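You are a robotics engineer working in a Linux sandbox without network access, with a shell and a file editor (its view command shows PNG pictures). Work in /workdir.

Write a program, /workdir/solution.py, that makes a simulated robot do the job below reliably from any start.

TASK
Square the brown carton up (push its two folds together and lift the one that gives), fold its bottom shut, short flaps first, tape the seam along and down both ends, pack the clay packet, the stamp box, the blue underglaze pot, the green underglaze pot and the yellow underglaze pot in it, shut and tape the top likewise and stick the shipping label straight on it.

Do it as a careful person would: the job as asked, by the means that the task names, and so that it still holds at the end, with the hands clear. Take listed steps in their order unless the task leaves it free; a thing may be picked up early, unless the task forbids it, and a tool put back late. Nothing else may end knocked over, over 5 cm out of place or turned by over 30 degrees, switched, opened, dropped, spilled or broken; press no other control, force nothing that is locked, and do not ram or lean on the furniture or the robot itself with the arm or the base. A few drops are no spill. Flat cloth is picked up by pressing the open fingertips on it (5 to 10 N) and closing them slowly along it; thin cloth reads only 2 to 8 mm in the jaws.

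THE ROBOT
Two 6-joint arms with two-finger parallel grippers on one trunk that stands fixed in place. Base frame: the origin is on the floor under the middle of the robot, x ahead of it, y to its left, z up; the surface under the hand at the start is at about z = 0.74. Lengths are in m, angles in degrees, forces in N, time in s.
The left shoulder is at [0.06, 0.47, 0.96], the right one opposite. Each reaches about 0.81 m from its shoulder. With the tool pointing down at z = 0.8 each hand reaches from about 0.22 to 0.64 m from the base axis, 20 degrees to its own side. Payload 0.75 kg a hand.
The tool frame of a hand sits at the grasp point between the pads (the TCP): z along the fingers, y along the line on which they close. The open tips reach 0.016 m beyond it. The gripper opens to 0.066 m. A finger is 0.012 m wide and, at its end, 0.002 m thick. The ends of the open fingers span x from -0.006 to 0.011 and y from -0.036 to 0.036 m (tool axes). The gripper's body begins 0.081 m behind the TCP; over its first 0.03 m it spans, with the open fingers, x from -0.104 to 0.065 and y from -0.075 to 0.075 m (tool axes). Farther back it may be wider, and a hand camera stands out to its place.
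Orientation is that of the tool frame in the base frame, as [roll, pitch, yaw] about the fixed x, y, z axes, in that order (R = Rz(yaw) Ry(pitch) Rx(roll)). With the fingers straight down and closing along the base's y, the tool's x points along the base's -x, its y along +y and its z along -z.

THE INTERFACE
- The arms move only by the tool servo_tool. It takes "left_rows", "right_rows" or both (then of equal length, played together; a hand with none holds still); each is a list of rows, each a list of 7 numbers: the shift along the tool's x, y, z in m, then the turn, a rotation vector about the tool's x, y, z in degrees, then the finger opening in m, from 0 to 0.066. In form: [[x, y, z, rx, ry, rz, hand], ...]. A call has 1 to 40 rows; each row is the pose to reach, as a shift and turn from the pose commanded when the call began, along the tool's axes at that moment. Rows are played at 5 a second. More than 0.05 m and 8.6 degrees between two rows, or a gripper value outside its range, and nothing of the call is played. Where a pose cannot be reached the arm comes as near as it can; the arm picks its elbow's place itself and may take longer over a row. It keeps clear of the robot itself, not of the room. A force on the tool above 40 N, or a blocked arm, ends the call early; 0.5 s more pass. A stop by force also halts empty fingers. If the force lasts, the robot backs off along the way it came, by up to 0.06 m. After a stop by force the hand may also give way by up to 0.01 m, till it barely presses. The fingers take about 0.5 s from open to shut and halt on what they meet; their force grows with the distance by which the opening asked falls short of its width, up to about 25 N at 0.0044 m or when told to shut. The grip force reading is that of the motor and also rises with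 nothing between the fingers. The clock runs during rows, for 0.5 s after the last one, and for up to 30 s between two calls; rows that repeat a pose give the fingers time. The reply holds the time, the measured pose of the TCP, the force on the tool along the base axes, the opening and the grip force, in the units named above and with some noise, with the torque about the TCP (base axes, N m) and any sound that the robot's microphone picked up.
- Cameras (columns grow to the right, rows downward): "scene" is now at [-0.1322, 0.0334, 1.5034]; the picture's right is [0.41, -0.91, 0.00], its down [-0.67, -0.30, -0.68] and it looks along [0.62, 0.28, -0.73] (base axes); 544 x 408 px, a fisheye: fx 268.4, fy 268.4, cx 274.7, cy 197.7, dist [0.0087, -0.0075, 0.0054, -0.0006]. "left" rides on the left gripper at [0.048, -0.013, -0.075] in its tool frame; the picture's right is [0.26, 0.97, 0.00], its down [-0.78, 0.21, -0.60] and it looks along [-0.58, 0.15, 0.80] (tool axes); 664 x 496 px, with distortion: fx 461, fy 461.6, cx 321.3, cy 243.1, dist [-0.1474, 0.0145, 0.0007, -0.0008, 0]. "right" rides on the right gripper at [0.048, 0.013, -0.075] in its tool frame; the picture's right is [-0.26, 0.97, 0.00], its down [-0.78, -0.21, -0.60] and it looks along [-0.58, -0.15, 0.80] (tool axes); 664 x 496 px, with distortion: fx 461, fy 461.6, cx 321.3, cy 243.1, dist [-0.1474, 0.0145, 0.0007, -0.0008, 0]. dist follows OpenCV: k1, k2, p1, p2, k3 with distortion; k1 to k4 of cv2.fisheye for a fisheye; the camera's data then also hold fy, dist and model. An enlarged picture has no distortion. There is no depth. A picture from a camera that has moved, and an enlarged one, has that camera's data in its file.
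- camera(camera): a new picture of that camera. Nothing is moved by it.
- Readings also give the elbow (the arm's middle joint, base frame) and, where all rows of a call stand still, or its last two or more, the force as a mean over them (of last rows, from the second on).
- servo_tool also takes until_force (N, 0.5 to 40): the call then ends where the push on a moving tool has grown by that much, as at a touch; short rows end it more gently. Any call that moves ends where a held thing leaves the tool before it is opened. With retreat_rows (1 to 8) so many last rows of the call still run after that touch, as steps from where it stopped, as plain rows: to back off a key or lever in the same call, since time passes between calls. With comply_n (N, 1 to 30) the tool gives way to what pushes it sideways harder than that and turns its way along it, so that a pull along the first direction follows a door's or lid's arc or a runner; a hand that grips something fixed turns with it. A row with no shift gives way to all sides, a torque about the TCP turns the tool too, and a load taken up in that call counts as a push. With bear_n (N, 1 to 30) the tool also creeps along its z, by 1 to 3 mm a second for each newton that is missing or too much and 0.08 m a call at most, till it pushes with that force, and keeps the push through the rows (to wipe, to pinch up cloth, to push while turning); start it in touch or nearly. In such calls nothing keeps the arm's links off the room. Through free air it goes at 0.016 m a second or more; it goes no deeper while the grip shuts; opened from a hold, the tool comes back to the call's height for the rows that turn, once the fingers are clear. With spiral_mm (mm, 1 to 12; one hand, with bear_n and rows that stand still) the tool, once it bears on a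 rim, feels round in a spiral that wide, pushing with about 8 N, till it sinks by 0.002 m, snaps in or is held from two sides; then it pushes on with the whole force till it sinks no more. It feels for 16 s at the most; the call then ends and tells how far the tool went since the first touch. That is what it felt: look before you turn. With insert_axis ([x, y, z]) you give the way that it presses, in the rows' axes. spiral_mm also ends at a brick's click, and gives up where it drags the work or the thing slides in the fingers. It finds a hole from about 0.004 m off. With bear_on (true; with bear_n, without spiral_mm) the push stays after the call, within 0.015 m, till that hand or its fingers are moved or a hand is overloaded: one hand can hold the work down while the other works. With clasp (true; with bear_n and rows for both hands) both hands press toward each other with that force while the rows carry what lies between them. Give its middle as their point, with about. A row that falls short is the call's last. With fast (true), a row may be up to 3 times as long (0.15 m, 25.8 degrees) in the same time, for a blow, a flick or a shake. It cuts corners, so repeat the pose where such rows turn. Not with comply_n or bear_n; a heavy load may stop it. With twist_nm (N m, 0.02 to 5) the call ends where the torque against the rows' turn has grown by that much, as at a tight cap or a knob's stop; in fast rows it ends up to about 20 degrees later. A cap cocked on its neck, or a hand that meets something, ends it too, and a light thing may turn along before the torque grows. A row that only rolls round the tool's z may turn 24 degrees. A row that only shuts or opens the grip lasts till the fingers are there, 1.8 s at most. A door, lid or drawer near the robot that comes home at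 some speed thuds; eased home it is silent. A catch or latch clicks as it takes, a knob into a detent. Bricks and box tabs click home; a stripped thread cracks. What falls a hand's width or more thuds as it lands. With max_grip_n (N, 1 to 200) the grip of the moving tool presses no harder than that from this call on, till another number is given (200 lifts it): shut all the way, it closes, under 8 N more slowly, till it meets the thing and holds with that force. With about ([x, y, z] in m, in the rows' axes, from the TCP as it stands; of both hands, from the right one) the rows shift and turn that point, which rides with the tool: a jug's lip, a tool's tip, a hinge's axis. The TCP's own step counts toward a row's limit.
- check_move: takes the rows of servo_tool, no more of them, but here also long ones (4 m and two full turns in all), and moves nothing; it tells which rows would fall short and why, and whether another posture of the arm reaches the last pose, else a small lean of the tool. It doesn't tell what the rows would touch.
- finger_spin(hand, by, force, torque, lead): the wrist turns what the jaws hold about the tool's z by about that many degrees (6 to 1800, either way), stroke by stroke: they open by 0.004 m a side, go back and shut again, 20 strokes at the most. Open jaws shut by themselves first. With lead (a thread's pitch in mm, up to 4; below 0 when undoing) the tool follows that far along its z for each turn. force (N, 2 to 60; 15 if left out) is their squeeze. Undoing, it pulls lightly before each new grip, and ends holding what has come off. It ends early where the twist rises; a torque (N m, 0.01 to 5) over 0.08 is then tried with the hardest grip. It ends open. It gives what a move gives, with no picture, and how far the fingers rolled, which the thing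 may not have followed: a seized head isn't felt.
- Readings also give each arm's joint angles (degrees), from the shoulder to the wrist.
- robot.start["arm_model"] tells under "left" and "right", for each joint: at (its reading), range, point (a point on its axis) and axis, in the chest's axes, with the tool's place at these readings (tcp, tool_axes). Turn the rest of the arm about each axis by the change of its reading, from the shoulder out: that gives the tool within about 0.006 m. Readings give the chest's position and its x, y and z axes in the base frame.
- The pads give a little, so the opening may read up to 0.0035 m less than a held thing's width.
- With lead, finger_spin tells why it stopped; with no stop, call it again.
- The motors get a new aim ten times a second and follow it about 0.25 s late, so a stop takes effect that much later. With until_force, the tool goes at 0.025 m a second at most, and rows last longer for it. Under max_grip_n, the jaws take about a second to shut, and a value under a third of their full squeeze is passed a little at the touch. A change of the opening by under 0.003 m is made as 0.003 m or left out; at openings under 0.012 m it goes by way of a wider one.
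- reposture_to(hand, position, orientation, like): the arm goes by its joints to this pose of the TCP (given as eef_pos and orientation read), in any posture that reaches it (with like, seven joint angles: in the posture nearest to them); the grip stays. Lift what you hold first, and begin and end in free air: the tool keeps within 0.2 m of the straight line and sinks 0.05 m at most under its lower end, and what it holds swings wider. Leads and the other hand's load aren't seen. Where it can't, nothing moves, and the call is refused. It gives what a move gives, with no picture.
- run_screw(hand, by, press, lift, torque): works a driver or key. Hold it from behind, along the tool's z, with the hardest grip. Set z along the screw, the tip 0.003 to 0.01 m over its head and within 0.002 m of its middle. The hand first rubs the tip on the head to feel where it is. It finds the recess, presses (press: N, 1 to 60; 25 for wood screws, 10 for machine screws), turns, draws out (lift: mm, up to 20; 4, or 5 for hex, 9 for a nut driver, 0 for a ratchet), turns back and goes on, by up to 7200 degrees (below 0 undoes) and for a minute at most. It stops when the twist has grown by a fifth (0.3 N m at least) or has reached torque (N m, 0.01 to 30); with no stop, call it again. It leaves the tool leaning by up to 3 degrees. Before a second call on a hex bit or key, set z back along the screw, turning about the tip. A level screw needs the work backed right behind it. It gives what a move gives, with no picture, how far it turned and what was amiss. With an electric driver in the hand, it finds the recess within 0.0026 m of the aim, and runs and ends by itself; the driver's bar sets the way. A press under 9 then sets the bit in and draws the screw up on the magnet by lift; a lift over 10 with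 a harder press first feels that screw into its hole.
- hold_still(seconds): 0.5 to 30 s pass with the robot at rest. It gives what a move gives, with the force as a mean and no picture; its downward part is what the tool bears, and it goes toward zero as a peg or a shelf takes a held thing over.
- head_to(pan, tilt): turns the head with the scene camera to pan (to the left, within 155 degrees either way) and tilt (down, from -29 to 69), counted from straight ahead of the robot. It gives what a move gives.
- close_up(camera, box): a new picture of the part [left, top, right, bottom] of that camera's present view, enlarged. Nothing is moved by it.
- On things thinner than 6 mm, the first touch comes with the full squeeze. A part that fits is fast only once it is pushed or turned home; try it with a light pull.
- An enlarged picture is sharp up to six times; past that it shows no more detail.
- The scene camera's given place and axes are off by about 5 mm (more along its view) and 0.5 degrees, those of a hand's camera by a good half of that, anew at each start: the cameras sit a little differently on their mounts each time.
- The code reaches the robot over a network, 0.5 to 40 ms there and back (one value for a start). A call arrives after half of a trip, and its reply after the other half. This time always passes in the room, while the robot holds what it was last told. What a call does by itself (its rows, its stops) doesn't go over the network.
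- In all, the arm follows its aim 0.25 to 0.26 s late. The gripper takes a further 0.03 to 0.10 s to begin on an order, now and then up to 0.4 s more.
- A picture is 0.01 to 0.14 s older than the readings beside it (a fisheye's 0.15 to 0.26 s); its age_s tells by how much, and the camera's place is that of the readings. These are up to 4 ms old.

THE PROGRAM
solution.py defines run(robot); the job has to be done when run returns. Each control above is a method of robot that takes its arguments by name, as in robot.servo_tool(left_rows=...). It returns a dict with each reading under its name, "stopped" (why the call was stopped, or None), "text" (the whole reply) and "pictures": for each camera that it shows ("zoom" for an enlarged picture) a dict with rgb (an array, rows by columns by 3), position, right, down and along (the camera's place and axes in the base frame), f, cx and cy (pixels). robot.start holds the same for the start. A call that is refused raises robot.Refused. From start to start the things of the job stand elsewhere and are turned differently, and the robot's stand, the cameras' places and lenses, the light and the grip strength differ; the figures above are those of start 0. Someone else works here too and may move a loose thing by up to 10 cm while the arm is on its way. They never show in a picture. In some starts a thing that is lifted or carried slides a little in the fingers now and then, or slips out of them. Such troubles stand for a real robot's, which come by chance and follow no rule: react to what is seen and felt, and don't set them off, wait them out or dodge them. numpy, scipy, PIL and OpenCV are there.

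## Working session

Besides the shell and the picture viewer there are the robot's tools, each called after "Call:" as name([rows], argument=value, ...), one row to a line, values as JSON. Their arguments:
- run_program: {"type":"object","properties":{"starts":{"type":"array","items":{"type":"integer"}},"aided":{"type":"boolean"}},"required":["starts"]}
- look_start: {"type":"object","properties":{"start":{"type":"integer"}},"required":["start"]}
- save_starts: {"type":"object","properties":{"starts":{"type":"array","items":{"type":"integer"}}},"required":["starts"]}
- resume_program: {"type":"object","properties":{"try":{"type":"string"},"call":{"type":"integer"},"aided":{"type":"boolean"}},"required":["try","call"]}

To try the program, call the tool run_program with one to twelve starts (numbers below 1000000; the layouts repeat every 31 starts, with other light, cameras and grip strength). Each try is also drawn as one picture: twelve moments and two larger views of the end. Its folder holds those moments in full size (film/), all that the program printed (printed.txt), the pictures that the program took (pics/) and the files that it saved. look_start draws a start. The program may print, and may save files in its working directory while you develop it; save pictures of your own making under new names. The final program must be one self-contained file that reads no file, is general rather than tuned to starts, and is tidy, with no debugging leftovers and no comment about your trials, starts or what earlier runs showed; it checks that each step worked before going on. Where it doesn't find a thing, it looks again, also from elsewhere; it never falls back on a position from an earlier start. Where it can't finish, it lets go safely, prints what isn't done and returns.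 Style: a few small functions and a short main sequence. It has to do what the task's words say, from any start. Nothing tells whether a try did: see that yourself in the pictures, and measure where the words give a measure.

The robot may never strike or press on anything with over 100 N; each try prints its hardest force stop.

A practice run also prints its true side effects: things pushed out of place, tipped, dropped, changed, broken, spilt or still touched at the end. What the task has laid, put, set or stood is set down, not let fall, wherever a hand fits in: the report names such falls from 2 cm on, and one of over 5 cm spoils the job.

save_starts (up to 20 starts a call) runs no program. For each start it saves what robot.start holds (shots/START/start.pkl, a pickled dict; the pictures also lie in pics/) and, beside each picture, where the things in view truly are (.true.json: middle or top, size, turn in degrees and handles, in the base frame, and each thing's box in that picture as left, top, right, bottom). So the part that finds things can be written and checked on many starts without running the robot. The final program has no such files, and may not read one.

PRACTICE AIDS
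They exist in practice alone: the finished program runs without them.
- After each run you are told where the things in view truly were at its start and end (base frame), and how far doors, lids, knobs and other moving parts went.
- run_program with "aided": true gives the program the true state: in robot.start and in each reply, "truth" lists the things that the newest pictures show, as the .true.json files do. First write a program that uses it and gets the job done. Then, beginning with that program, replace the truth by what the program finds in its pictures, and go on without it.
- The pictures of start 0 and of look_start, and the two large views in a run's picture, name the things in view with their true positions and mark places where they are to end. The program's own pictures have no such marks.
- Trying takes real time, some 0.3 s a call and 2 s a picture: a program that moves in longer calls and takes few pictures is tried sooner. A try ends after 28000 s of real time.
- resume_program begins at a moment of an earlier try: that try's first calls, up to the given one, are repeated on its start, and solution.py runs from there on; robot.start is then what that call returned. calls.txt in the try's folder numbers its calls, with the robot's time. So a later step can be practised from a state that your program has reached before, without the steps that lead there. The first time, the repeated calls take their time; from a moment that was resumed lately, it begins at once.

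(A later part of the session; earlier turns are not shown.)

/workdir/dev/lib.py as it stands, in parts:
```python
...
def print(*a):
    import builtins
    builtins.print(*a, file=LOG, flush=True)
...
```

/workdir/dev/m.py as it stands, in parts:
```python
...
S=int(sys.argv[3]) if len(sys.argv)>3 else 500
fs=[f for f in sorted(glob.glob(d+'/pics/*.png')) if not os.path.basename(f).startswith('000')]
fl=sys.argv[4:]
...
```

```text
truly, at the end (base frame, m): brown carton middle [0.435, -0.046, 0.797], turned -39.0 degrees; yellow underglaze pot middle [0.379, -0.095, 0.766], turned 136.0 degrees; shipping label middle [0.41, -0.086, 0.855], turned -130.0 degrees; middle mould piece middle [0.485, 0.563, 0.779], turned -98.0 degrees; red tape gun middle [0.505, -0.465, 0.769], turned 14.0 degrees; middle mould piece middle [0.55, 0.478, 0.779], turned -85.0 degrees; red wedge middle [0.475, 0.686, 0.797], turned -90.0 degrees; brown carton back top flap middle [0.367, -0.14, 0.853], turned to 90.3 degrees (shut 90.0, open 0.0); brown carton back wall middle [0.343, -0.17, 0.797], turned to 92.2 degrees (shut 90.0, open 0.0); brown carton right top flap middle [0.446, -0.155, 0.848], turned to 91.1 degrees (shut 90.0, open 0.0); pressure block middle [0.595, 0.565, 0.775], turned -86.0 degrees; brown carton right wall middle [0.476, -0.177, 0.797], turned to 87.8 degrees (shut 90.0, open 0.0); slip funnel middle [0.475, 0.737, 0.769], turned -90.0 degrees
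truly, parts that move: brown carton back bottom flap turns from 90 (shut) to 0 (open) degrees: 0 at the start, -32.2 to 90.5 on the way, 90 at the end; brown carton front bottom flap turns from 90 (shut) to 0 (open) degrees: 0 at the start, -32.1 to 90.7 on the way, 90 at the end; brown carton left bottom flap turns from 90 (shut) to 0 (open) degrees: 0 at the start, -1.4 to 153.1 on the way, 89.7 at the end; brown carton back wall turns from 90 (shut) to 0 (open) degrees: 178 at the start, 45 to 178 on the way, 92.2 at the end; brown carton left wall turns from 90 (shut) to 0 (open) degrees: 2 at the start, 2 to 135 on the way, 87.8 at the end; brown carton back top flap turns from 90 (shut) to 0 (open) degrees: 0 at the start, -32.6 to 90.6 on the way, 90.3 at the end; brown carton front top flap turns from 90 (shut) to 0 (open) degrees: 0 at the start, -126.4 to 90.5 on the way, 90.4 at the end; brown carton left top flap turns from 90 (shut) to 0 (open) degrees: 0 at the start, -84.9 to 156 on the way, 93.9 at the end

start 109: the program ran to its end; ended at 1110 s after 523 calls; force stops 0; side effects: none; picture: runs/136_start109/film.png
truly, at the start (base frame, m): brown carton middle [0.425, -0.203, 0.742], turned -90.0 degrees; clay packet middle [0.43, 0.107, 0.759], turned -86.0 degrees; brown carton inside top [0.375, -0.203, 0.818], turned -90.0 degrees; stamp box middle [0.405, 0.03, 0.756], turned -80.0 degrees; blue underglaze pot middle [0.304, 0.032, 0.763], turned -177.0 degrees; green underglaze pot middle [0.509, 0.168, 0.763], turned -177.0 degrees; yellow underglaze pot middle [0.377, 0.204, 0.763], turned -97.0 degrees; shipping label middle [0.585, 0.042, 0.815], turned -90.0 degrees; brown carton left bottom flap middle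 [0.335, -0.168, 0.748], turned to 0.0 degrees (shut 90.0, open 0.0); brown carton front bottom flap middle [0.331, -0.203, 0.742], turned to 0.0 degrees (shut 90.0, open 0.0); brown carton left wall middle [0.425, -0.168, 0.748], turned to 2.0 degrees (shut 90.0, open 0.0); brown carton back bottom flap middle [0.331, -0.353, 0.751], turned to 0.0 degrees (shut 90.0, open 0.0); brown carton back wall middle [0.425, -0.353, 0.751], turned to 178.0 degrees (shut 90.0, open 0.0); brown carton left top flap middle [0.515, -0.168, 0.748], turned to 0.0 degrees (shut 90.0, open 0.0); brown carton front top flap middle [0.519, -0.203, 0.742], turned to 0.0 degrees (shut 90.0, open 0.0); brown carton back top flap middle [0.519, -0.353, 0.751], turned to 0.0 degrees (shut 90.0, open 0.0)
truly, at the end (base frame, m): brown carton middle [0.428, -0.039, 0.797], turned -42.0 degrees; yellow underglaze pot middle [0.369, -0.086, 0.766], turned -48.0 degrees; shipping label middle [0.398, -0.078, 0.855], turned -132.0 degrees; middle mould piece middle [0.435, 0.513, 0.779], turned -98.0 degrees; red wedge middle [0.425, 0.636, 0.797], turned -90.0 degrees; middle mould piece middle [0.5, 0.428, 0.779], turned -85.0 degrees; red tape gun middle [0.478, -0.592, 0.769], turned 9.0 degrees; pressure block middle [0.545, 0.515, 0.775], turned -86.0 degrees; slip funnel middle [0.425, 0.687, 0.769], turned -90.0 degrees; brown carton back top flap middle [0.356, -0.13, 0.853], turned to 90.3 degrees (shut 90.0, open 0.0); brown carton right top flap middle [0.433, -0.149, 0.849], turned to 90.8 degrees (shut 90.0, open 0.0); brown carton back wall middle [0.331, -0.158, 0.797], turned to 92.6 degrees (shut 90.0, open 0.0); slip funnel middle [0.425, 0.733, 0.769], turned -90.0 degrees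; funnel stand middle [0.425, 0.732, 0.751], turned -90.0 degrees; brown carton right wall middle [0.463, -0.173, 0.797], turned to 87.4 degrees (shut 90.0, open 0.0)
truly, parts that move: brown carton left bottom flap turns from 90 (shut) to 0 (open) degrees: 0 at the start, -1.7 to 154.4 on the way, 89.7 at the end; brown carton front bottom flap turns from 90 (shut) to 0 (open) degrees: 0 at the start, -32.3 to 90.4 on the way, 90 at the end; brown carton left wall turns from 90 (shut) to 0 (open) degrees: 2 at the start, 2 to 135 on the way, 87.4 at the end; brown carton back bottom flap turns from 90 (shut) to 0 (open) degrees: 0 at the start, -34 to 90.5 on the way, 90 at the end; brown carton back wall turns from 90 (shut) to 0 (open) degrees: 178 at the start, 45 to 178 on the way, 92.6 at the end; brown carton left top flap turns from 90 (shut) to 0 (open) degrees: 0 at the start, -85 to 156.3 on the way, 94.2 at the end; brown carton front top flap turns from 90 (shut) to 0 (open) degrees: 0 at the start, -124.8 to 90.4 on the way, 90.4 at the end; brown carton back top flap turns from 90 (shut) to 0 (open) degrees: 0 at the start, -30.8 to 90.4 on the way, 90.3 at the end

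start 110: the program ran to its end; ended at 1123 s after 522 calls; force stops 0; side effects: none; picture: runs/136_start110/film.png
truly, at the start (base frame, m): brown carton middle [0.391, -0.22, 0.742], turned -6.0 degrees; clay packet middle [0.441, 0.175, 0.759], turned -16.0 degrees; brown carton inside top [0.386, -0.269, 0.818], turned -6.0 degrees; stamp box middle [0.529, -0.044, 0.756], turned 66.0 degrees; blue underglaze pot middle [0.357, 0.107, 0.763], turned -150.0 degrees; green underglaze pot middle [0.403, 0.012, 0.763], turned 137.0 degrees; yellow underglaze pot middle [0.298, -0.005, 0.763], turned 21.0 degrees; shipping label middle [0.595, 0.135, 0.815], turned -84.0 degrees; brown carton left wall middle [0.356, -0.216, 0.748], turned to 2.0 degrees (shut 90.0, open 0.0); brown carton left top flap middle [0.366, -0.127, 0.748], turned to 0.0 degrees (shut 90.0, open 0.0); brown carton left bottom flap middle [0.347, -0.306, 0.748], turned to 0.0 degrees (shut 90.0, open 0.0); brown carton front top flap middle [0.401, -0.127, 0.742], turned to 0.0 degrees (shut 90.0, open 0.0); brown carton front bottom flap middle [0.381, -0.313, 0.742], turned to 0.0 degrees (shut 90.0, open 0.0); brown carton back wall middle [0.54, -0.236, 0.751], turned to 178.0 degrees (shut 90.0, open 0.0); brown carton back top flap middle [0.55, -0.143, 0.751], turned to 0.0 degrees (shut 90.0, open 0.0); brown carton back bottom flap middle [0.53, -0.329, 0.751], turned to 0.0 degrees (shut 90.0, open 0.0)
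truly, at the end (base frame, m): brown carton middle [0.429, -0.044, 0.797], turned -39.0 degrees; yellow underglaze pot middle [0.372, -0.09, 0.768], turned 79.0 degrees; shipping label middle [0.403, -0.087, 0.855], turned -130.0 degrees; middle mould piece middle [0.435, 0.563, 0.779], turned -98.0 degrees; red tape gun middle [0.446, -0.553, 0.769], turned 15.0 degrees; middle mould piece middle [0.5, 0.478, 0.779], turned -85.0 degrees; red wedge middle [0.425, 0.686, 0.797], turned -90.0 degrees; pressure block middle [0.545, 0.565, 0.775], turned -86.0 degrees; brown carton back top flap middle [0.361, -0.137, 0.853], turned to 90.3 degrees (shut 90.0, open 0.0); brown carton back wall middle [0.337, -0.167, 0.797], turned to 92.5 degrees (shut 90.0, open 0.0); brown carton right top flap middle [0.439, -0.153, 0.849], turned to 90.8 degrees (shut 90.0, open 0.0); slip funnel middle [0.425, 0.737, 0.769], turned -90.0 degrees; brown carton right wall middle [0.47, -0.176, 0.797], turned to 87.5 degrees (shut 90.0, open 0.0)
truly, parts that move: brown carton left wall turns from 90 (shut) to 0 (open) degrees: 2 at the start, 2 to 135 on the way, 87.5 at the end; brown carton left top flap turns from 90 (shut) to 0 (open) degrees: 0 at the start, -85.2 to 156.3 on the way, 94.3 at the end; brown carton left bottom flap turns from 90 (shut) to 0 (open) degrees: 0 at the start, -1.2 to 153.8 on the way, 89.7 at the end; brown carton front top flap turns from 90 (shut) to 0 (open) degrees: 0 at the start, -122.7 to 90.4 on the way, 90.4 at the end; brown carton front bottom flap turns from 90 (shut) to 0 (open) degrees: 0 at the start, -32 to 90.5 on the way, 89.9 at the end; brown carton back wall turns from 90 (shut) to 0 (open) degrees: 178 at the start, 45 to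 178 on the way, 92.5 at the end; brown carton back top flap turns from 90 (shut) to 0 (open) degrees: 0 at the start, -30.5 to 90.5 on the way, 90.3 at the end; brown carton back bottom flap turns from 90 (shut) to 0 (open) degrees: 0 at the start, -31.1 to 90.5 on the way, 90 at the end

start 111: the program ran to its end; ended at 1207 s after 574 calls; force stops 0; side effects: none; picture: runs/136_start111/film.png
truly, at the start (base frame, m): brown carton middle [0.464, -0.216, 0.742], turned -69.0 degrees; clay packet middle [0.341, 0.159, 0.759], turned 143.0 degrees; brown carton inside top [0.417, -0.234, 0.818], turned -69.0 degrees; stamp box middle [0.636, -0.091, 0.756], turned 164.0 degrees; blue underglaze pot middle [0.477, 0.08, 0.763], turned -40.0 degrees; green underglaze pot middle [0.531, 0.206, 0.763], turned -95.0 degrees; yellow underglaze pot middle [0.515, -0.021, 0.763], turned 131.0 degrees; shipping label middle [0.633, 0.088, 0.815], turned -90.0 degrees; brown carton left bottom flap middle [0.367, -0.215, 0.748], turned to 0.0 degrees (shut 90.0, open 0.0); brown carton front bottom flap middle [0.376, -0.249, 0.742], turned to 0.0 degrees (shut 90.0, open 0.0); brown carton left wall middle [0.451, -0.183, 0.748], turned to 2.0 degrees (shut 90.0, open 0.0); brown carton back bottom flap middle [0.428, -0.39, 0.751], turned to 0.0 degrees (shut 90.0, open 0.0); brown carton left top flap middle [0.536, -0.152, 0.748], turned to 0.0 degrees (shut 90.0, open 0.0); brown carton back wall middle [0.516, -0.357, 0.751], turned to 178.0 degrees (shut 90.0, open 0.0); brown carton front top flap middle [0.552, -0.183, 0.742], turned to 0.0 degrees (shut 90.0, open 0.0); label feeder middle [0.659, 0.088, 0.777], turned -90.0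 degrees
truly, at the end (base frame, m): brown carton middle [0.436, -0.043, 0.797], turned -38.0 degrees; yellow underglaze pot middle [0.382, -0.091, 0.766], turned -127.0 degrees; shipping label middle [0.41, -0.086, 0.855], turned -129.0 degrees; middle mould piece middle [0.485, 0.513, 0.779], turned -98.0 degrees; red wedge middle [0.475, 0.636, 0.797], turned -90.0 degrees; middle mould piece middle [0.55, 0.428, 0.779], turned -85.0 degrees; brown carton back top flap middle [0.37, -0.138, 0.853], turned to 90.2 degrees (shut 90.0, open 0.0); red tape gun middle [0.498, -0.632, 0.769], turned -1.0 degrees; brown carton back wall middle [0.346, -0.168, 0.797], turned to 92.6 degrees (shut 90.0, open 0.0); slip funnel middle [0.475, 0.687, 0.769], turned -90.0 degrees; brown carton right top flap middle [0.448, -0.152, 0.849], turned to 90.8 degrees (shut 90.0, open 0.0); pressure block middle [0.595, 0.515, 0.775], turned -86.0 degrees; slip funnel middle [0.475, 0.733, 0.769], turned -90.0 degrees; brown carton right wall middle [0.479, -0.175, 0.797], turned to 87.4 degrees (shut 90.0, open 0.0)
truly, parts that move: brown carton left bottom flap turns from 90 (shut) to 0 (open) degrees: 0 at the start, -2.2 to 154.9 on the way, 89.7 at the end; brown carton front bottom flap turns from 90 (shut) to 0 (open) degrees: 0 at the start, -31.5 to 90.6 on the way, 90 at the end; brown carton left wall turns from 90 (shut) to 0 (open) degrees: 2 at the start, 2 to 135 on the way, 87.4 at the end; brown carton back bottom flap turns from 90 (shut) to 0 (open) degrees: 0 at the start, -34.4 to 90.5 on the way, 90 at the end; brown carton left top flap turns from 90 (shut) to 0 (open) degrees: 0 at the start, -84.7 to 156.2 on the way, 94.1 at the end; brown carton back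 wall turns from 90 (shut) to 0 (open) degrees: 178 at the start, 45 to 178 on the way, 92.6 at the end; brown carton front top flap turns from 90 (shut) to 0 (open) degrees: 0 at the start, -122.2 to 90.4 on the way, 90.4 at the end; brown carton back top flap turns from 90 (shut) to 0 (open) degrees: 0 at the start, -32 to 90.5 on the way, 90.2 at the end

start 112: the program ran to its end; ended at 1121 s after 536 calls; force stops 0; side effects: none; picture: runs/136_start112/film.png
truly, at the start (base frame, m): brown carton middle [0.431, -0.054, 0.742], turned -74.0 degrees; clay packet middle [0.379, 0.195, 0.759], turned 174.0 degrees; brown carton inside top [0.384, -0.068, 0.818], turned -74.0 degrees; stamp box middle [0.465, 0.266, 0.756], turned -179.0 degrees; blue underglaze pot middle [0.504, 0.118, 0.763], turned 15.0 degrees; green underglaze pot middle [0.357, 0.296, 0.763], turned -151.0 degrees; yellow underglaze pot middle [0.305, 0.144, 0.763], turned -18.0 degrees; shipping label middle [0.624, 0.114, 0.815], turned -66.0 degrees; brown carton left bottom flap middle [0.335, -0.046, 0.748], turned to 0.0 degrees (shut 90.0, open 0.0); brown carton front bottom flap middle [0.341, -0.081, 0.742], turned to 0.0 degrees (shut 90.0, open 0.0); brown carton left wall middle [0.422, -0.021, 0.748], turned to 2.0 degrees (shut 90.0, open 0.0); brown carton back bottom flap middle [0.383, -0.225, 0.751], turned to 0.0 degrees (shut 90.0, open 0.0); brown carton back wall middle [0.473, -0.198, 0.751], turned to 178.0 degrees (shut 90.0, open 0.0); brown carton left top flap middle [0.508, 0.004, 0.748], turned to 0.0 degrees (shut 90.0, open 0.0); brown carton front top flap middle [0.521, -0.028, 0.742], turned to 0.0 degrees (shut 90.0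, open 0.0); brown carton back top flap middle [0.563, -0.172, 0.751], turned to 0.0 degrees (shut 90.0, open 0.0)
truly, at the end (base frame, m): brown carton middle [0.433, -0.041, 0.797], turned -41.0 degrees; yellow underglaze pot middle [0.372, -0.086, 0.768], turned 31.0 degrees; shipping label middle [0.403, -0.077, 0.855], turned -132.0 degrees; middle mould piece middle [0.435, 0.614, 0.779], turned -98.0 degrees; middle mould piece middle [0.5, 0.529, 0.779], turned -85.0 degrees; red tape gun middle [0.531, -0.526, 0.769], turned 16.0 degrees; red wedge middle [0.425, 0.736, 0.797], turned -90.0 degrees; brown carton back top flap middle [0.361, -0.132, 0.853], turned to 90.3 degrees (shut 90.0, open 0.0); brown carton right top flap middle [0.439, -0.15, 0.849], turned to 90.7 degrees (shut 90.0, open 0.0); pressure block middle [0.545, 0.615, 0.775], turned -86.0 degrees; brown carton back wall middle [0.336, -0.161, 0.797], turned to 92.3 degrees (shut 90.0, open 0.0); brown carton right wall middle [0.469, -0.174, 0.797], turned to 87.7 degrees (shut 90.0, open 0.0)
truly, parts that move: brown carton left bottom flap turns from 90 (shut) to 0 (open) degrees: 0 at the start, -2.7 to 154.2 on the way, 89.7 at the end; brown carton front bottom flap turns from 90 (shut) to 0 (open) degrees: 0 at the start, -31.9 to 90.7 on the way, 90 at the end; brown carton left wall turns from 90 (shut) to 0 (open) degrees: 2 at the start, 2 to 135 on the way, 87.7 at the end; brown carton back bottom flap turns from 90 (shut) to 0 (open) degrees: 0 at the start, -32.8 to 90.5 on the way, 90 at the end; brown carton back wall turns from 90 (shut) to 0 (open) degrees: 178 at the start, 45 to 178 on the way, 92.3 at the end; brown carton left top flap turns from 90 (shut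) to 0 (open) degrees: 0 at the start, -84.8 to 156.2 on the way, 93.3 at the end; brown carton front top flap turns from 90 (shut) to 0 (open) degrees: 0 at the start, -129.8 to 90.4 on the way, 90.4 at the end; brown carton back top flap turns from 90 (shut) to 0 (open) degrees: 0 at the start, -29.9 to 90.6 on the way, 90.3 at the end

start 113: the program ran to its end; ended at 1269 s after 606 calls; force stops 0; side effects: none; picture: runs/136_start113/film.png
truly, at the start (base frame, m): clay packet middle [0.383, 0.138, 0.759], turned -95.0 degrees; brown carton inside top [0.254, -0.195, 0.818], turned -85.0 degrees; stamp box middle [0.445, 0.024, 0.756], turned 112.0 degrees; blue underglaze pot middle [0.277, 0.11, 0.763], turned 5.0 degrees; green underglaze pot middle [0.341, 0.037, 0.763], turned -67.0 degrees; yellow underglaze pot middle [0.493, -0.101, 0.763], turned 43.0 degrees; shipping label middle [0.545, 0.101, 0.815], turned -92.0 degrees; brown carton left top flap middle [0.39, -0.147, 0.748], turned to 0.0 degrees (shut 90.0, open 0.0); brown carton front top flap middle [0.397, -0.182, 0.742], turned to 0.0 degrees (shut 90.0, open 0.0); brown carton left wall middle [0.3, -0.155, 0.748], turned to 2.0 degrees (shut 90.0, open 0.0); brown carton back top flap middle [0.409, -0.331, 0.751], turned to 0.0 degrees (shut 90.0, open 0.0); brown carton back wall middle [0.316, -0.34, 0.751], turned to 178.0 degrees (shut 90.0, open 0.0); brown carton left bottom flap middle [0.21, -0.163, 0.748], turned to 0.0 degrees (shut 90.0, open 0.0); brown carton back bottom flap middle [0.223, -0.348, 0.751], turned to 0.0 degrees (shut 90.0, open 0.0); label feeder middle [0.571, 0.1, 0.777], turned -92.0 degrees; leaflet middle [0.713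, -0.191, 0.873], turned -91.0 degrees
truly, at the end (base frame, m): brown carton middle [0.436, -0.055, 0.797], turned -40.0 degrees; yellow underglaze pot middle [0.377, -0.105, 0.766], turned 98.0 degrees; shipping label middle [0.409, -0.096, 0.855], turned -131.0 degrees; middle mould piece middle [0.385, 0.563, 0.779], turned -98.0 degrees; middle mould piece middle [0.45, 0.478, 0.779], turned -85.0 degrees; red wedge middle [0.375, 0.686, 0.797], turned -90.0 degrees; red tape gun middle [0.451, -0.574, 0.769], turned 27.0 degrees; pressure block middle [0.495, 0.565, 0.775], turned -86.0 degrees; brown carton back top flap middle [0.366, -0.148, 0.853], turned to 90.3 degrees (shut 90.0, open 0.0); brown carton back wall middle [0.342, -0.177, 0.797], turned to 92.4 degrees (shut 90.0, open 0.0); brown carton right top flap middle [0.444, -0.164, 0.849], turned to 90.8 degrees (shut 90.0, open 0.0); slip funnel middle [0.375, 0.737, 0.769], turned -90.0 degrees; brown carton right wall middle [0.475, -0.188, 0.797], turned to 87.6 degrees (shut 90.0, open 0.0); slip funnel middle [0.375, 0.783, 0.769], turned -90.0 degrees
truly, parts that move: brown carton left top flap turns from 90 (shut) to 0 (open) degrees: 0 at the start, -85 to 155.8 on the way, 94 at the end; brown carton front top flap turns from 90 (shut) to 0 (open) degrees: 0 at the start, -118.2 to 90.4 on the way, 90.4 at the end; brown carton left wall turns from 90 (shut) to 0 (open) degrees: 2 at the start, 2 to 135 on the way, 87.6 at the end; brown carton back top flap turns from 90 (shut) to 0 (open) degrees: 0 at the start, -32.2 to 90.6 on the way, 90.3 at the end; brown carton back wall turns from 90 (shut) to 0 (open) degrees: 178 at the start, 45 to 178 on the way, 92.4 at the end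; brown carton left bottom flap turns from 90 (shut) to 0 (open) degrees: 0 at the start, -1.8 to 152.8 on the way, 89.7 at the end; brown carton back bottom flap turns from 90 (shut) to 0 (open) degrees: 0 at the start, -32.7 to 90.5 on the way, 90 at the end; brown carton front bottom flap turns from 90 (shut) to 0 (open) degrees: 0 at the start, -32.8 to 90.5 on the way, 90 at the end

start 114: the program ran to its end; ended at 1163 s after 549 calls; force stops 0; side effects: none; picture: runs/136_start114/film.png
truly, at the start (base frame, m): brown carton middle [0.468, -0.261, 0.742], turned -88.0 degrees; clay packet middle [0.362, 0.066, 0.759], turned 47.0 degrees; brown carton inside top [0.419, -0.263, 0.818], turned -88.0 degrees; stamp box middle [0.623, -0.131, 0.756], turned 47.0 degrees; blue underglaze pot middle [0.469, -0.03, 0.763], turned -80.0 degrees; green underglaze pot middle [0.464, 0.092, 0.763], turned -90.0 degrees; yellow underglaze pot middle [0.319, -0.051, 0.763], turned 22.0 degrees; shipping label middle [0.553, 0.03, 0.815], turned -86.0 degrees; brown carton back bottom flap middle [0.38, -0.414, 0.751], turned to 0.0 degrees (shut 90.0, open 0.0); brown carton back wall middle [0.474, -0.41, 0.751], turned to 178.0 degrees (shut 90.0, open 0.0); brown carton front bottom flap middle [0.375, -0.264, 0.742], turned to 0.0 degrees (shut 90.0, open 0.0); brown carton left bottom flap middle [0.377, -0.229, 0.748], turned to 0.0 degrees (shut 90.0, open 0.0); brown carton left wall middle [0.467, -0.226, 0.748], turned to 2.0 degrees (shut 90.0, open 0.0); brown carton back top flap middle [0.568, -0.407, 0.751], turned to 0.0 degrees (shut 90.0, open 0.0); brown carton front top flap middle [0.562, -0.257, 0.742], turned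 to 0.0 degrees (shut 90.0, open 0.0); brown carton left top flap middle [0.557, -0.222, 0.748], turned to 0.0 degrees (shut 90.0, open 0.0)
truly, at the end (base frame, m): brown carton middle [0.43, -0.041, 0.797], turned -40.0 degrees; yellow underglaze pot middle [0.37, -0.088, 0.768], turned 74.0 degrees; shipping label middle [0.411, -0.082, 0.855], turned -129.0 degrees; red wedge middle [0.425, 0.586, 0.797], turned -90.0 degrees; middle mould piece middle [0.435, 0.463, 0.779], turned -98.0 degrees; slip funnel middle [0.425, 0.637, 0.769], turned -90.0 degrees; middle mould piece middle [0.5, 0.378, 0.779], turned -85.0 degrees; pressure block middle [0.545, 0.465, 0.775], turned -86.0 degrees; slip funnel middle [0.425, 0.683, 0.769], turned -90.0 degrees; brown carton back top flap middle [0.361, -0.134, 0.853], turned to 90.3 degrees (shut 90.0, open 0.0); funnel stand middle [0.425, 0.682, 0.751], turned -90.0 degrees; red tape gun middle [0.488, -0.651, 0.769], turned -9.0 degrees; brown carton right top flap middle [0.439, -0.15, 0.849], turned to 90.8 degrees (shut 90.0, open 0.0); brown carton back wall middle [0.337, -0.163, 0.797], turned to 92.6 degrees (shut 90.0, open 0.0); slip funnel middle [0.425, 0.729, 0.769], turned -90.0 degrees; brown carton right wall middle [0.469, -0.173, 0.797], turned to 87.4 degrees (shut 90.0, open 0.0)
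truly, parts that move: brown carton back bottom flap turns from 90 (shut) to 0 (open) degrees: 0 at the start, -30.3 to 90.5 on the way, 90 at the end; brown carton back wall turns from 90 (shut) to 0 (open) degrees: 178 at the start, 45 to 178 on the way, 92.6 at the end; brown carton front bottom flap turns from 90 (shut) to 0 (open) degrees: 0 at the start, -31 to 90.5 on the way, 90 at the end; brown carton left bottom flap turns from 90 (shut) to 0 (open) degrees: 0 at the start, -2.6 to 154.4 on the way, 89.7 at the end; brown carton left wall turns from 90 (shut) to 0 (open) degrees: 2 at the start, 2 to 135 on the way, 87.4 at the end; brown carton back top flap turns from 90 (shut) to 0 (open) degrees: 0 at the start, -30.7 to 90.5 on the way, 90.3 at the end; brown carton front top flap turns from 90 (shut) to 0 (open) degrees: 0 at the start, -118.5 to 90.4 on the way, 90.4 at the end; brown carton left top flap turns from 90 (shut) to 0 (open) degrees: 0 at the start, -85.3 to 156.1 on the way, 94.1 at the end

start 115: the program ran to its end; ended at 1093 s after 526 calls; force stops 0; side effects: none; picture: runs/136_start115/film.png
truly, at the start (base frame, m): brown carton middle [0.429, -0.042, 0.742], turned -90.0 degrees; clay packet middle [0.393, 0.279, 0.759], turned 7.0 degrees; brown carton inside top [0.38, -0.042, 0.818], turned -90.0 degrees; stamp box middle [0.492, 0.137, 0.756], turned -51.0 degrees; blue underglaze pot middle [0.34, 0.128, 0.763], turned -78.0 degrees; green underglaze pot middle [0.501, 0.263, 0.763], turned 10.0 degrees; yellow underglaze pot middle [0.318, 0.215, 0.763], turned 116.0 degrees; shipping label middle [0.613, 0.182, 0.815], turned -79.0 degrees; brown carton left bottom flap middle [0.339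, -0.007, 0.748], turned to 0.0 degrees (shut 90.0, open 0.0); brown carton front bottom flap middle [0.335, -0.042, 0.742], turned to 0.0 degrees (shut 90.0, open 0.0); brown carton back bottom flap middle [0.335, -0.192, 0.751], turned to 0.0 degrees (shut 90.0, open 0.0); brown carton left wall middle [0.429, -0.007, 0.748], turned to 2.0 degrees (shut 90.0, open 0.0); brown carton back wall middle [0.429, -0.192, 0.751], turned to 178.0 degrees (shut 90.0, open 0.0); label feeder middle [0.639, 0.186, 0.777], turned -79.0 degrees; brown carton left top flap middle [0.519, -0.007, 0.748], turned to 0.0 degrees (shut 90.0, open 0.0); brown carton front top flap middle [0.523, -0.043, 0.742], turned to 0.0 degrees (shut 90.0, open 0.0)
truly, at the end (base frame, m): brown carton middle [0.428, -0.044, 0.797], turned -40.0 degrees; yellow underglaze pot middle [0.37, -0.087, 0.768], turned 170.0 degrees; shipping label middle [0.401, -0.085, 0.855], turned -131.0 degrees; red tape gun middle [0.455, -0.488, 0.769], turned -17.0 degrees; middle mould piece middle [0.5, 0.579, 0.779], turned -85.0 degrees; middle mould piece middle [0.435, 0.664, 0.779], turned -98.0 degrees; brown carton back top flap middle [0.359, -0.136, 0.853], turned to 90.3 degrees (shut 90.0, open 0.0); brown carton back wall middle [0.334, -0.166, 0.797], turned to 92.6 degrees (shut 90.0, open 0.0); brown carton right top flap middle [0.437, -0.153, 0.849], turned to 90.8 degrees (shut 90.0, open 0.0); pressure block middle [0.545, 0.665, 0.775], turned -86.0 degrees; red wedge middle [0.425, 0.786, 0.797], turned -90.0 degrees; brown carton right wall middle [0.467, -0.177, 0.797], turned to 87.4 degrees (shut 90.0, open 0.0)
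truly, parts that move: brown carton left bottom flap turns from 90 (shut) to 0 (open) degrees: 0 at the start, -1.8 to 153.5 on the way, 89.7 at the end; brown carton front bottom flap turns from 90 (shut) to 0 (open) degrees: 0 at the start, -31.5 to 90.5 on the way, 90 at the end; brown carton back bottom flap turns from 90 (shut) to 0 (open) degrees: 0 at the start, -34.1 to 90.5 on the way, 90 at the end; brown carton left wall turns from 90 (shut) to 0 (open) degrees: 2 at the start, 2 to 135 on the way, 87.4 at the end; brown carton back wall turns from 90 (shut) to 0 (open) degrees: 178 at the start, 45 to 178 on the way, 92.6 at the end; brown carton left top flap turns from 90 (shut) to 0 (open) degrees: 0 at the start, -85.1 to 156.4 on the way, 94.3 at the end; brown carton front top flap turns from 90 (shut) to 0 (open) degrees: 0 at the start, -121.8 to 90.4 on the way, 90.4 at the end; brown carton right bottom flap turns from 90 (shut) to 0 (open) degrees: -0 at the start, -0.5 to 158.6 on the way, 89.7 at the end

start 116: the program ran to its end; ended at 1126 s after 531 calls; force stops 0; side effects: none; picture: runs/136_start116/film.png
truly, at the start (base frame, m): brown carton middle [0.331, -0.165, 0.742], turned -82.0 degrees; clay packet middle [0.482, 0.134, 0.759], turned -74.0 degrees; brown carton inside top [0.282, -0.172, 0.818], turned -82.0 degrees; stamp box middle [0.467, 0.013, 0.756], turned 73.0 degrees; blue underglaze pot middle [0.363, 0.248, 0.763], turned -43.0 degrees; green underglaze pot middle [0.362, 0.067, 0.763], turned 76.0 degrees; yellow underglaze pot middle [0.292, -0.002, 0.763], turned -66.0 degrees; shipping label middle [0.616, 0.059, 0.815], turned -92.0 degrees; brown carton back wall middle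 [0.352, -0.314, 0.751], turned to 178.0 degrees (shut 90.0, open 0.0); brown carton left wall middle [0.327, -0.13, 0.748], turned to 2.0 degrees (shut 90.0, open 0.0); brown carton front top flap middle [0.424, -0.152, 0.742], turned to 0.0 degrees (shut 90.0, open 0.0); brown carton back top flap middle [0.445, -0.301, 0.751], turned to 0.0 degrees (shut 90.0, open 0.0); brown carton left top flap middle [0.416, -0.118, 0.748], turned to 0.0 degrees (shut 90.0, open 0.0); brown carton front bottom flap middle [0.238, -0.178, 0.742], turned to 0.0 degrees (shut 90.0, open 0.0); brown carton back bottom flap middle [0.259, -0.326, 0.751], turned to 0.0 degrees (shut 90.0, open 0.0); brown carton left bottom flap middle [0.238, -0.142, 0.748], turned to 0.0 degrees (shut 90.0, open 0.0)
truly, at the end (base frame, m): brown carton middle [0.436, -0.047, 0.797], turned -40.0 degrees; yellow underglaze pot middle [0.376, -0.099, 0.766], turned -11.0 degrees; shipping label middle [0.408, -0.089, 0.855], turned -130.0 degrees; middle mould piece middle [0.435, 0.563, 0.779], turned -98.0 degrees; middle mould piece middle [0.5, 0.478, 0.779], turned -85.0 degrees; red wedge middle [0.425, 0.686, 0.797], turned -90.0 degrees; red tape gun middle [0.5, -0.514, 0.769], turned 5.0 degrees; pressure block middle [0.545, 0.565, 0.775], turned -86.0 degrees; brown carton back top flap middle [0.366, -0.14, 0.853], turned to 90.3 degrees (shut 90.0, open 0.0); brown carton back wall middle [0.342, -0.169, 0.797], turned to 92.5 degrees (shut 90.0, open 0.0); brown carton right top flap middle [0.444, -0.157, 0.849], turned to 90.7 degrees (shut 90.0, open 0.0); slip funnel middle [0.425, 0.737, 0.769], turned -90.0 degrees; brown carton right wall middle [0.474, -0.18, 0.797], turned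 to 87.5 degrees (shut 90.0, open 0.0)
truly, parts that move: brown carton back wall turns from 90 (shut) to 0 (open) degrees: 178 at the start, 45 to 178 on the way, 92.5 at the end; brown carton left wall turns from 90 (shut) to 0 (open) degrees: 2 at the start, 2 to 135 on the way, 87.5 at the end; brown carton front top flap turns from 90 (shut) to 0 (open) degrees: 0 at the start, -125.1 to 90.4 on the way, 90.4 at the end; brown carton back top flap turns from 90 (shut) to 0 (open) degrees: 0 at the start, -32.7 to 90.4 on the way, 90.3 at the end; brown carton left top flap turns from 90 (shut) to 0 (open) degrees: 0 at the start, -84.4 to 156.3 on the way, 94.2 at the end; brown carton front bottom flap turns from 90 (shut) to 0 (open) degrees: 0 at the start, -35.5 to 90.4 on the way, 90 at the end; brown carton back bottom flap turns from 90 (shut) to 0 (open) degrees: 0 at the start, -32.1 to 90.5 on the way, 90 at the end; brown carton left bottom flap turns from 90 (shut) to 0 (open) degrees: 0 at the start, -2.3 to 153.8 on the way, 89.7 at the end
```

```bash
cd /workdir; for d in runs/136_start*; do echo "== $d"; cat $d/printed.txt | head -20; done; grep -n "log(\|truth\|open(" solution.py
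```

```text
== runs/136_start105
== runs/136_start106
== runs/136_start107
== runs/136_start108
== runs/136_start109
== runs/136_start110
== runs/136_start111
== runs/136_start112
== runs/136_start113
== runs/136_start114
== runs/136_start115
== runs/136_start116
471:        purity = np.log(smooth(picture)[..., 1] + 0.05) - np.log(smooth(picture)[..., 0] + 0.05)
```

```bash
cd /workdir; ls runs/136_start105; ls runs/136_start105/pics | tail -20; cat dev/fm.py; cat tmp/pk.py
```

```text
calls.txt
film
film.png
pics
printed.txt
solution.py
541_zoom.json
541_zoom.png
567_zoom.json
567_zoom.png
570_zoom.json
570_zoom.png
571_zoom.json
571_zoom.png
572_zoom.json
572_zoom.png
573_zoom.json
573_zoom.png
580_zoom.json
580_zoom.png
583_zoom.json
583_zoom.png
599_zoom.json
599_zoom.png
600_zoom.json
600_zoom.png
#!/usr/bin/env python3
# fm.py size RUN_START:idx,idx ... : film frames
import sys,glob,cv2,numpy as np
S=int(sys.argv[1]); ims=[]
for a in sys.argv[2:]:
    r,ix=a.split(':'); fs=sorted(glob.glob(f'/workdir/runs/{r}/film/*.png'))
    for i in ix.split(','):
        im=cv2.imread(fs[int(i)]); h,w=im.shape[:2]; im=cv2.resize(im[int(h*.12):int(h*.75),int(w*.2):int(w*.85)],(S,S*3//4),interpolation=cv2.INTER_CUBIC); cv2.putText(im,r[-7:]+' '+fs[int(i)][-12:-4],(4,16),0,.5,(0,255,255),2); ims.append(im)
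c=max(1,1600//S)
while len(ims)>c and len(ims)%c: ims.append(ims[0]*0)
cv2.imwrite('/workdir/tmp/m.png',np.vstack([np.hstack(ims[i:i+c]) for i in range(0,len(ims),c)]))
import cv2,numpy as np,pickle,sys,glob
# pk.py SIZE COLS run:n[:x0,y0,x1,y1] ...
S,C=int(sys.argv[1]),int(sys.argv[2]); ims=[]
for a in sys.argv[3:]:
    d,ns,*box=a.split(':'); d=sorted(glob.glob(f'runs/{d}')+glob.glob(f'runs/{d}_*'))[0]; f=open(d+'/truth.pkl','rb'); R={}
    while 1:
        try: r=pickle.load(f)
        except EOFError: break
        R[r['n']]=r
    for n in sum([[k for k in R if int(x.split('-')[0])<=k<=int(x.split('-')[-1])] for x in ns.split(',')],[]):
        i=cv2.imdecode(R[n]['pic']['rgb'],1)[...,::-1]; h,w=i.shape[:2]
        if box: b=[float(x) for x in box[0].split(',')]; i=i[int(h*b[1]):int(h*b[3]),int(w*b[0]):int(w*b[2])]
        k=S/max(i.shape[:2]); i=cv2.resize(i,None,fx=k,fy=k,interpolation=cv2.INTER_AREA if k<1 else cv2.INTER_CUBIC)[:S,:S]
        ims.append(cv2.putText(i.copy(),f'{d[5:]} {n}',(4,16),0,.55,(0,255,255),2))
H=max(i.shape[0] for i in ims); ims=[np.pad(i,((0,H-i.shape[0]),(0,S-i.shape[1]),(0,0))) for i in ims]; ims+=[ims[0]*0]*(-len(ims)%C)
cv2.imwrite('tmp/m.png',np.vstack([np.hstack(ims[i:i+C]) for i in range(0,len(ims),C)]))
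```

```bash
cd /workdir; cat dev/p7_main.py; ls runs/136_start105/film; python3 -c "
import cv2
print(cv2.imread('runs/136_start105/film.png').shape)"
```

```text
# ---------------------------------------------------------------- the job

STEPS = (('check the arms by their cameras', true_up),
         ('make room on the table', clear_the_table),
         ('square the carton up', open_carton),
         ('stand it bottom up', stand_up),
         ('spread the long bottom flaps', spread_bottom),
         ('fold the short bottom flaps', shut_short_flaps),
         ('shut and tape the bottom', seal),
         ('turn the carton over', turn_over),
         ('bend the top flaps out', flare),
         ('pack the goods', pack_all),
         ('raise the top flaps', bring_back),
         ('fold the short top flaps', shut_short_flaps),
         ('shut and tape the top', seal),
         ('stick the label on', stick_label))


def persist(bot, bench, step):
    """Do a step. Where an arm meets something, back off, look at the carton and begin the step anew."""
    for _ in range(3):
        with suppress(Blocked):
            return step(bot, bench)
        log('BLOCKED', bot.n)
        bot.back_off(*bot.arms)
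        bench.see_carton()
    raise Failure('the arms keep meeting something')


def run(robot):
    bot, to_do = Robot(robot), list(STEPS)
    try:
        bench = Bench(bot)
        for _, step in STEPS:
            persist(bot, bench, step)
            del to_do[0]
    except Exception as trouble:
        print(f'Stopped: {trouble}. Not done: {"; ".join(name for name, _ in to_do)}.')
        with suppress(Failure, robot.Refused):
            bot.back_off(*bot.arms)
00_0s.png
01_56s.png
02_105s.png
03_135s.png
04_192s.png
05_271s.png
06_381s.png
07_530s.png
08_732s.png
09_857s.png
10_1006s.png
11_1153s.png
(1000, 1280, 3)
```

View /workdir/runs/136_start105/film.png

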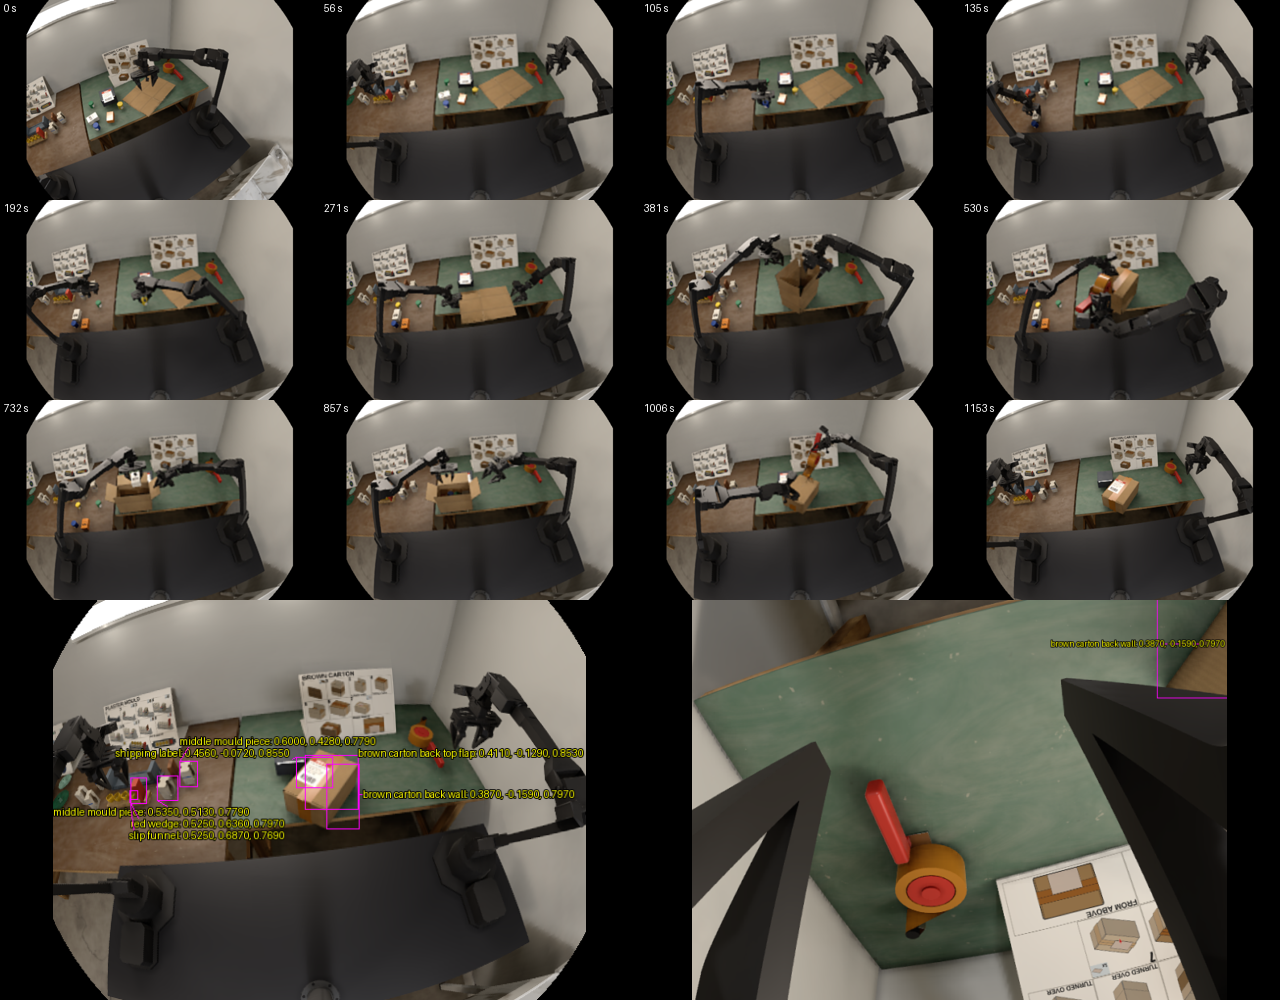

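```bash
cd /workdir; cat > tmp/fz.py <<'E'
import sys,glob,cv2,numpy as np,os
# fz.py SIZE COLS RUN idx  : zoom pictures by index from the end
S,C=int(sys.argv[1]),int(sys.argv[2]); ims=[]
for d in sorted(glob.glob(f'runs/{sys.argv[3]}*')):
    fs=sorted(glob.glob(d+'/pics/*.png'),key=lambda f:int(os.path.basename(f).split('_')[0]))
    for ix in sys.argv[4].split(','):
        f=fs[int(ix)]; i=cv2.imread(f); k=S/max(i.shape[:2]); i=cv2.resize(i,None,fx=k,fy=k,interpolation=cv2.INTER_AREA)[:S,:S]
        ims.append(cv2.putText(i.copy(),d[5:]+' '+os.path.basename(f)[:-4],(4,16),0,.5,(0,255,255),2))
H=max(i.shape[0] for i in ims); ims=[np.pad(i,((0,H-i.shape[0]),(0,S-i.shape[1]),(0,0))) for i in ims]; ims+=[ims[0]*0]*(-len(ims)%C)
cv2.imwrite('tmp/m.png',np.vstack([np.hstack(ims[i:i+C]) for i in range(0,len(ims),C)]))
E
python3 tmp/fz.py 400 4 136_ -1; ls runs/136_start105/pics | grep png | tr '\n' ' '
```

```text
000_left.png 000_right.png 000_scene.png 004_scene.png 005_zoom.png 006_zoom.png 007_zoom.png 008_zoom.png 010_left.png 013_left.png 015_left.png 019_left.png 021_left.png 025_left.png 027_left.png 030_zoom.png 033_right.png 036_right.png 038_right.png 041_right.png 044_right.png 046_right.png 049_right.png 055_left.png 070_left.png 084_left.png 099_left.png 113_right.png 126_zoom.png 130_left.png 143_zoom.png 153_zoom.png 162_zoom.png 175_zoom.png 181_zoom.png 191_zoom.png 201_zoom.png 209_zoom.png 216_zoom.png 224_zoom.png 238_zoom.png 245_zoom.png 246_zoom.png 259_zoom.png 270_zoom.png 274_zoom.png 276_zoom.png 278_zoom.png 281_zoom.png 283_zoom.png 288_zoom.png 315_zoom.png 317_zoom.png 318_zoom.png 319_zoom.png 330_zoom.png 339_zoom.png 347_zoom.png 362_zoom.png 372_zoom.png 376_left.png 381_zoom.png 390_zoom.png 393_left.png 398_zoom.png 407_zoom.png 410_left.png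 415_zoom.png 423_zoom.png 426_left.png 432_zoom.png 440_zoom.png 443_left.png 448_zoom.png 460_zoom.png 469_zoom.png 478_zoom.png 491_zoom.png 499_zoom.png 500_zoom.png 512_zoom.png 523_zoom.png 527_zoom.png 529_zoom.png 531_zoom.png 534_zoom.png 536_zoom.png 541_zoom.png 567_zoom.png 570_zoom.png 571_zoom.png 572_zoom.png 573_zoom.png 580_zoom.png 583_zoom.png 599_zoom.png 600_zoom.png 
```

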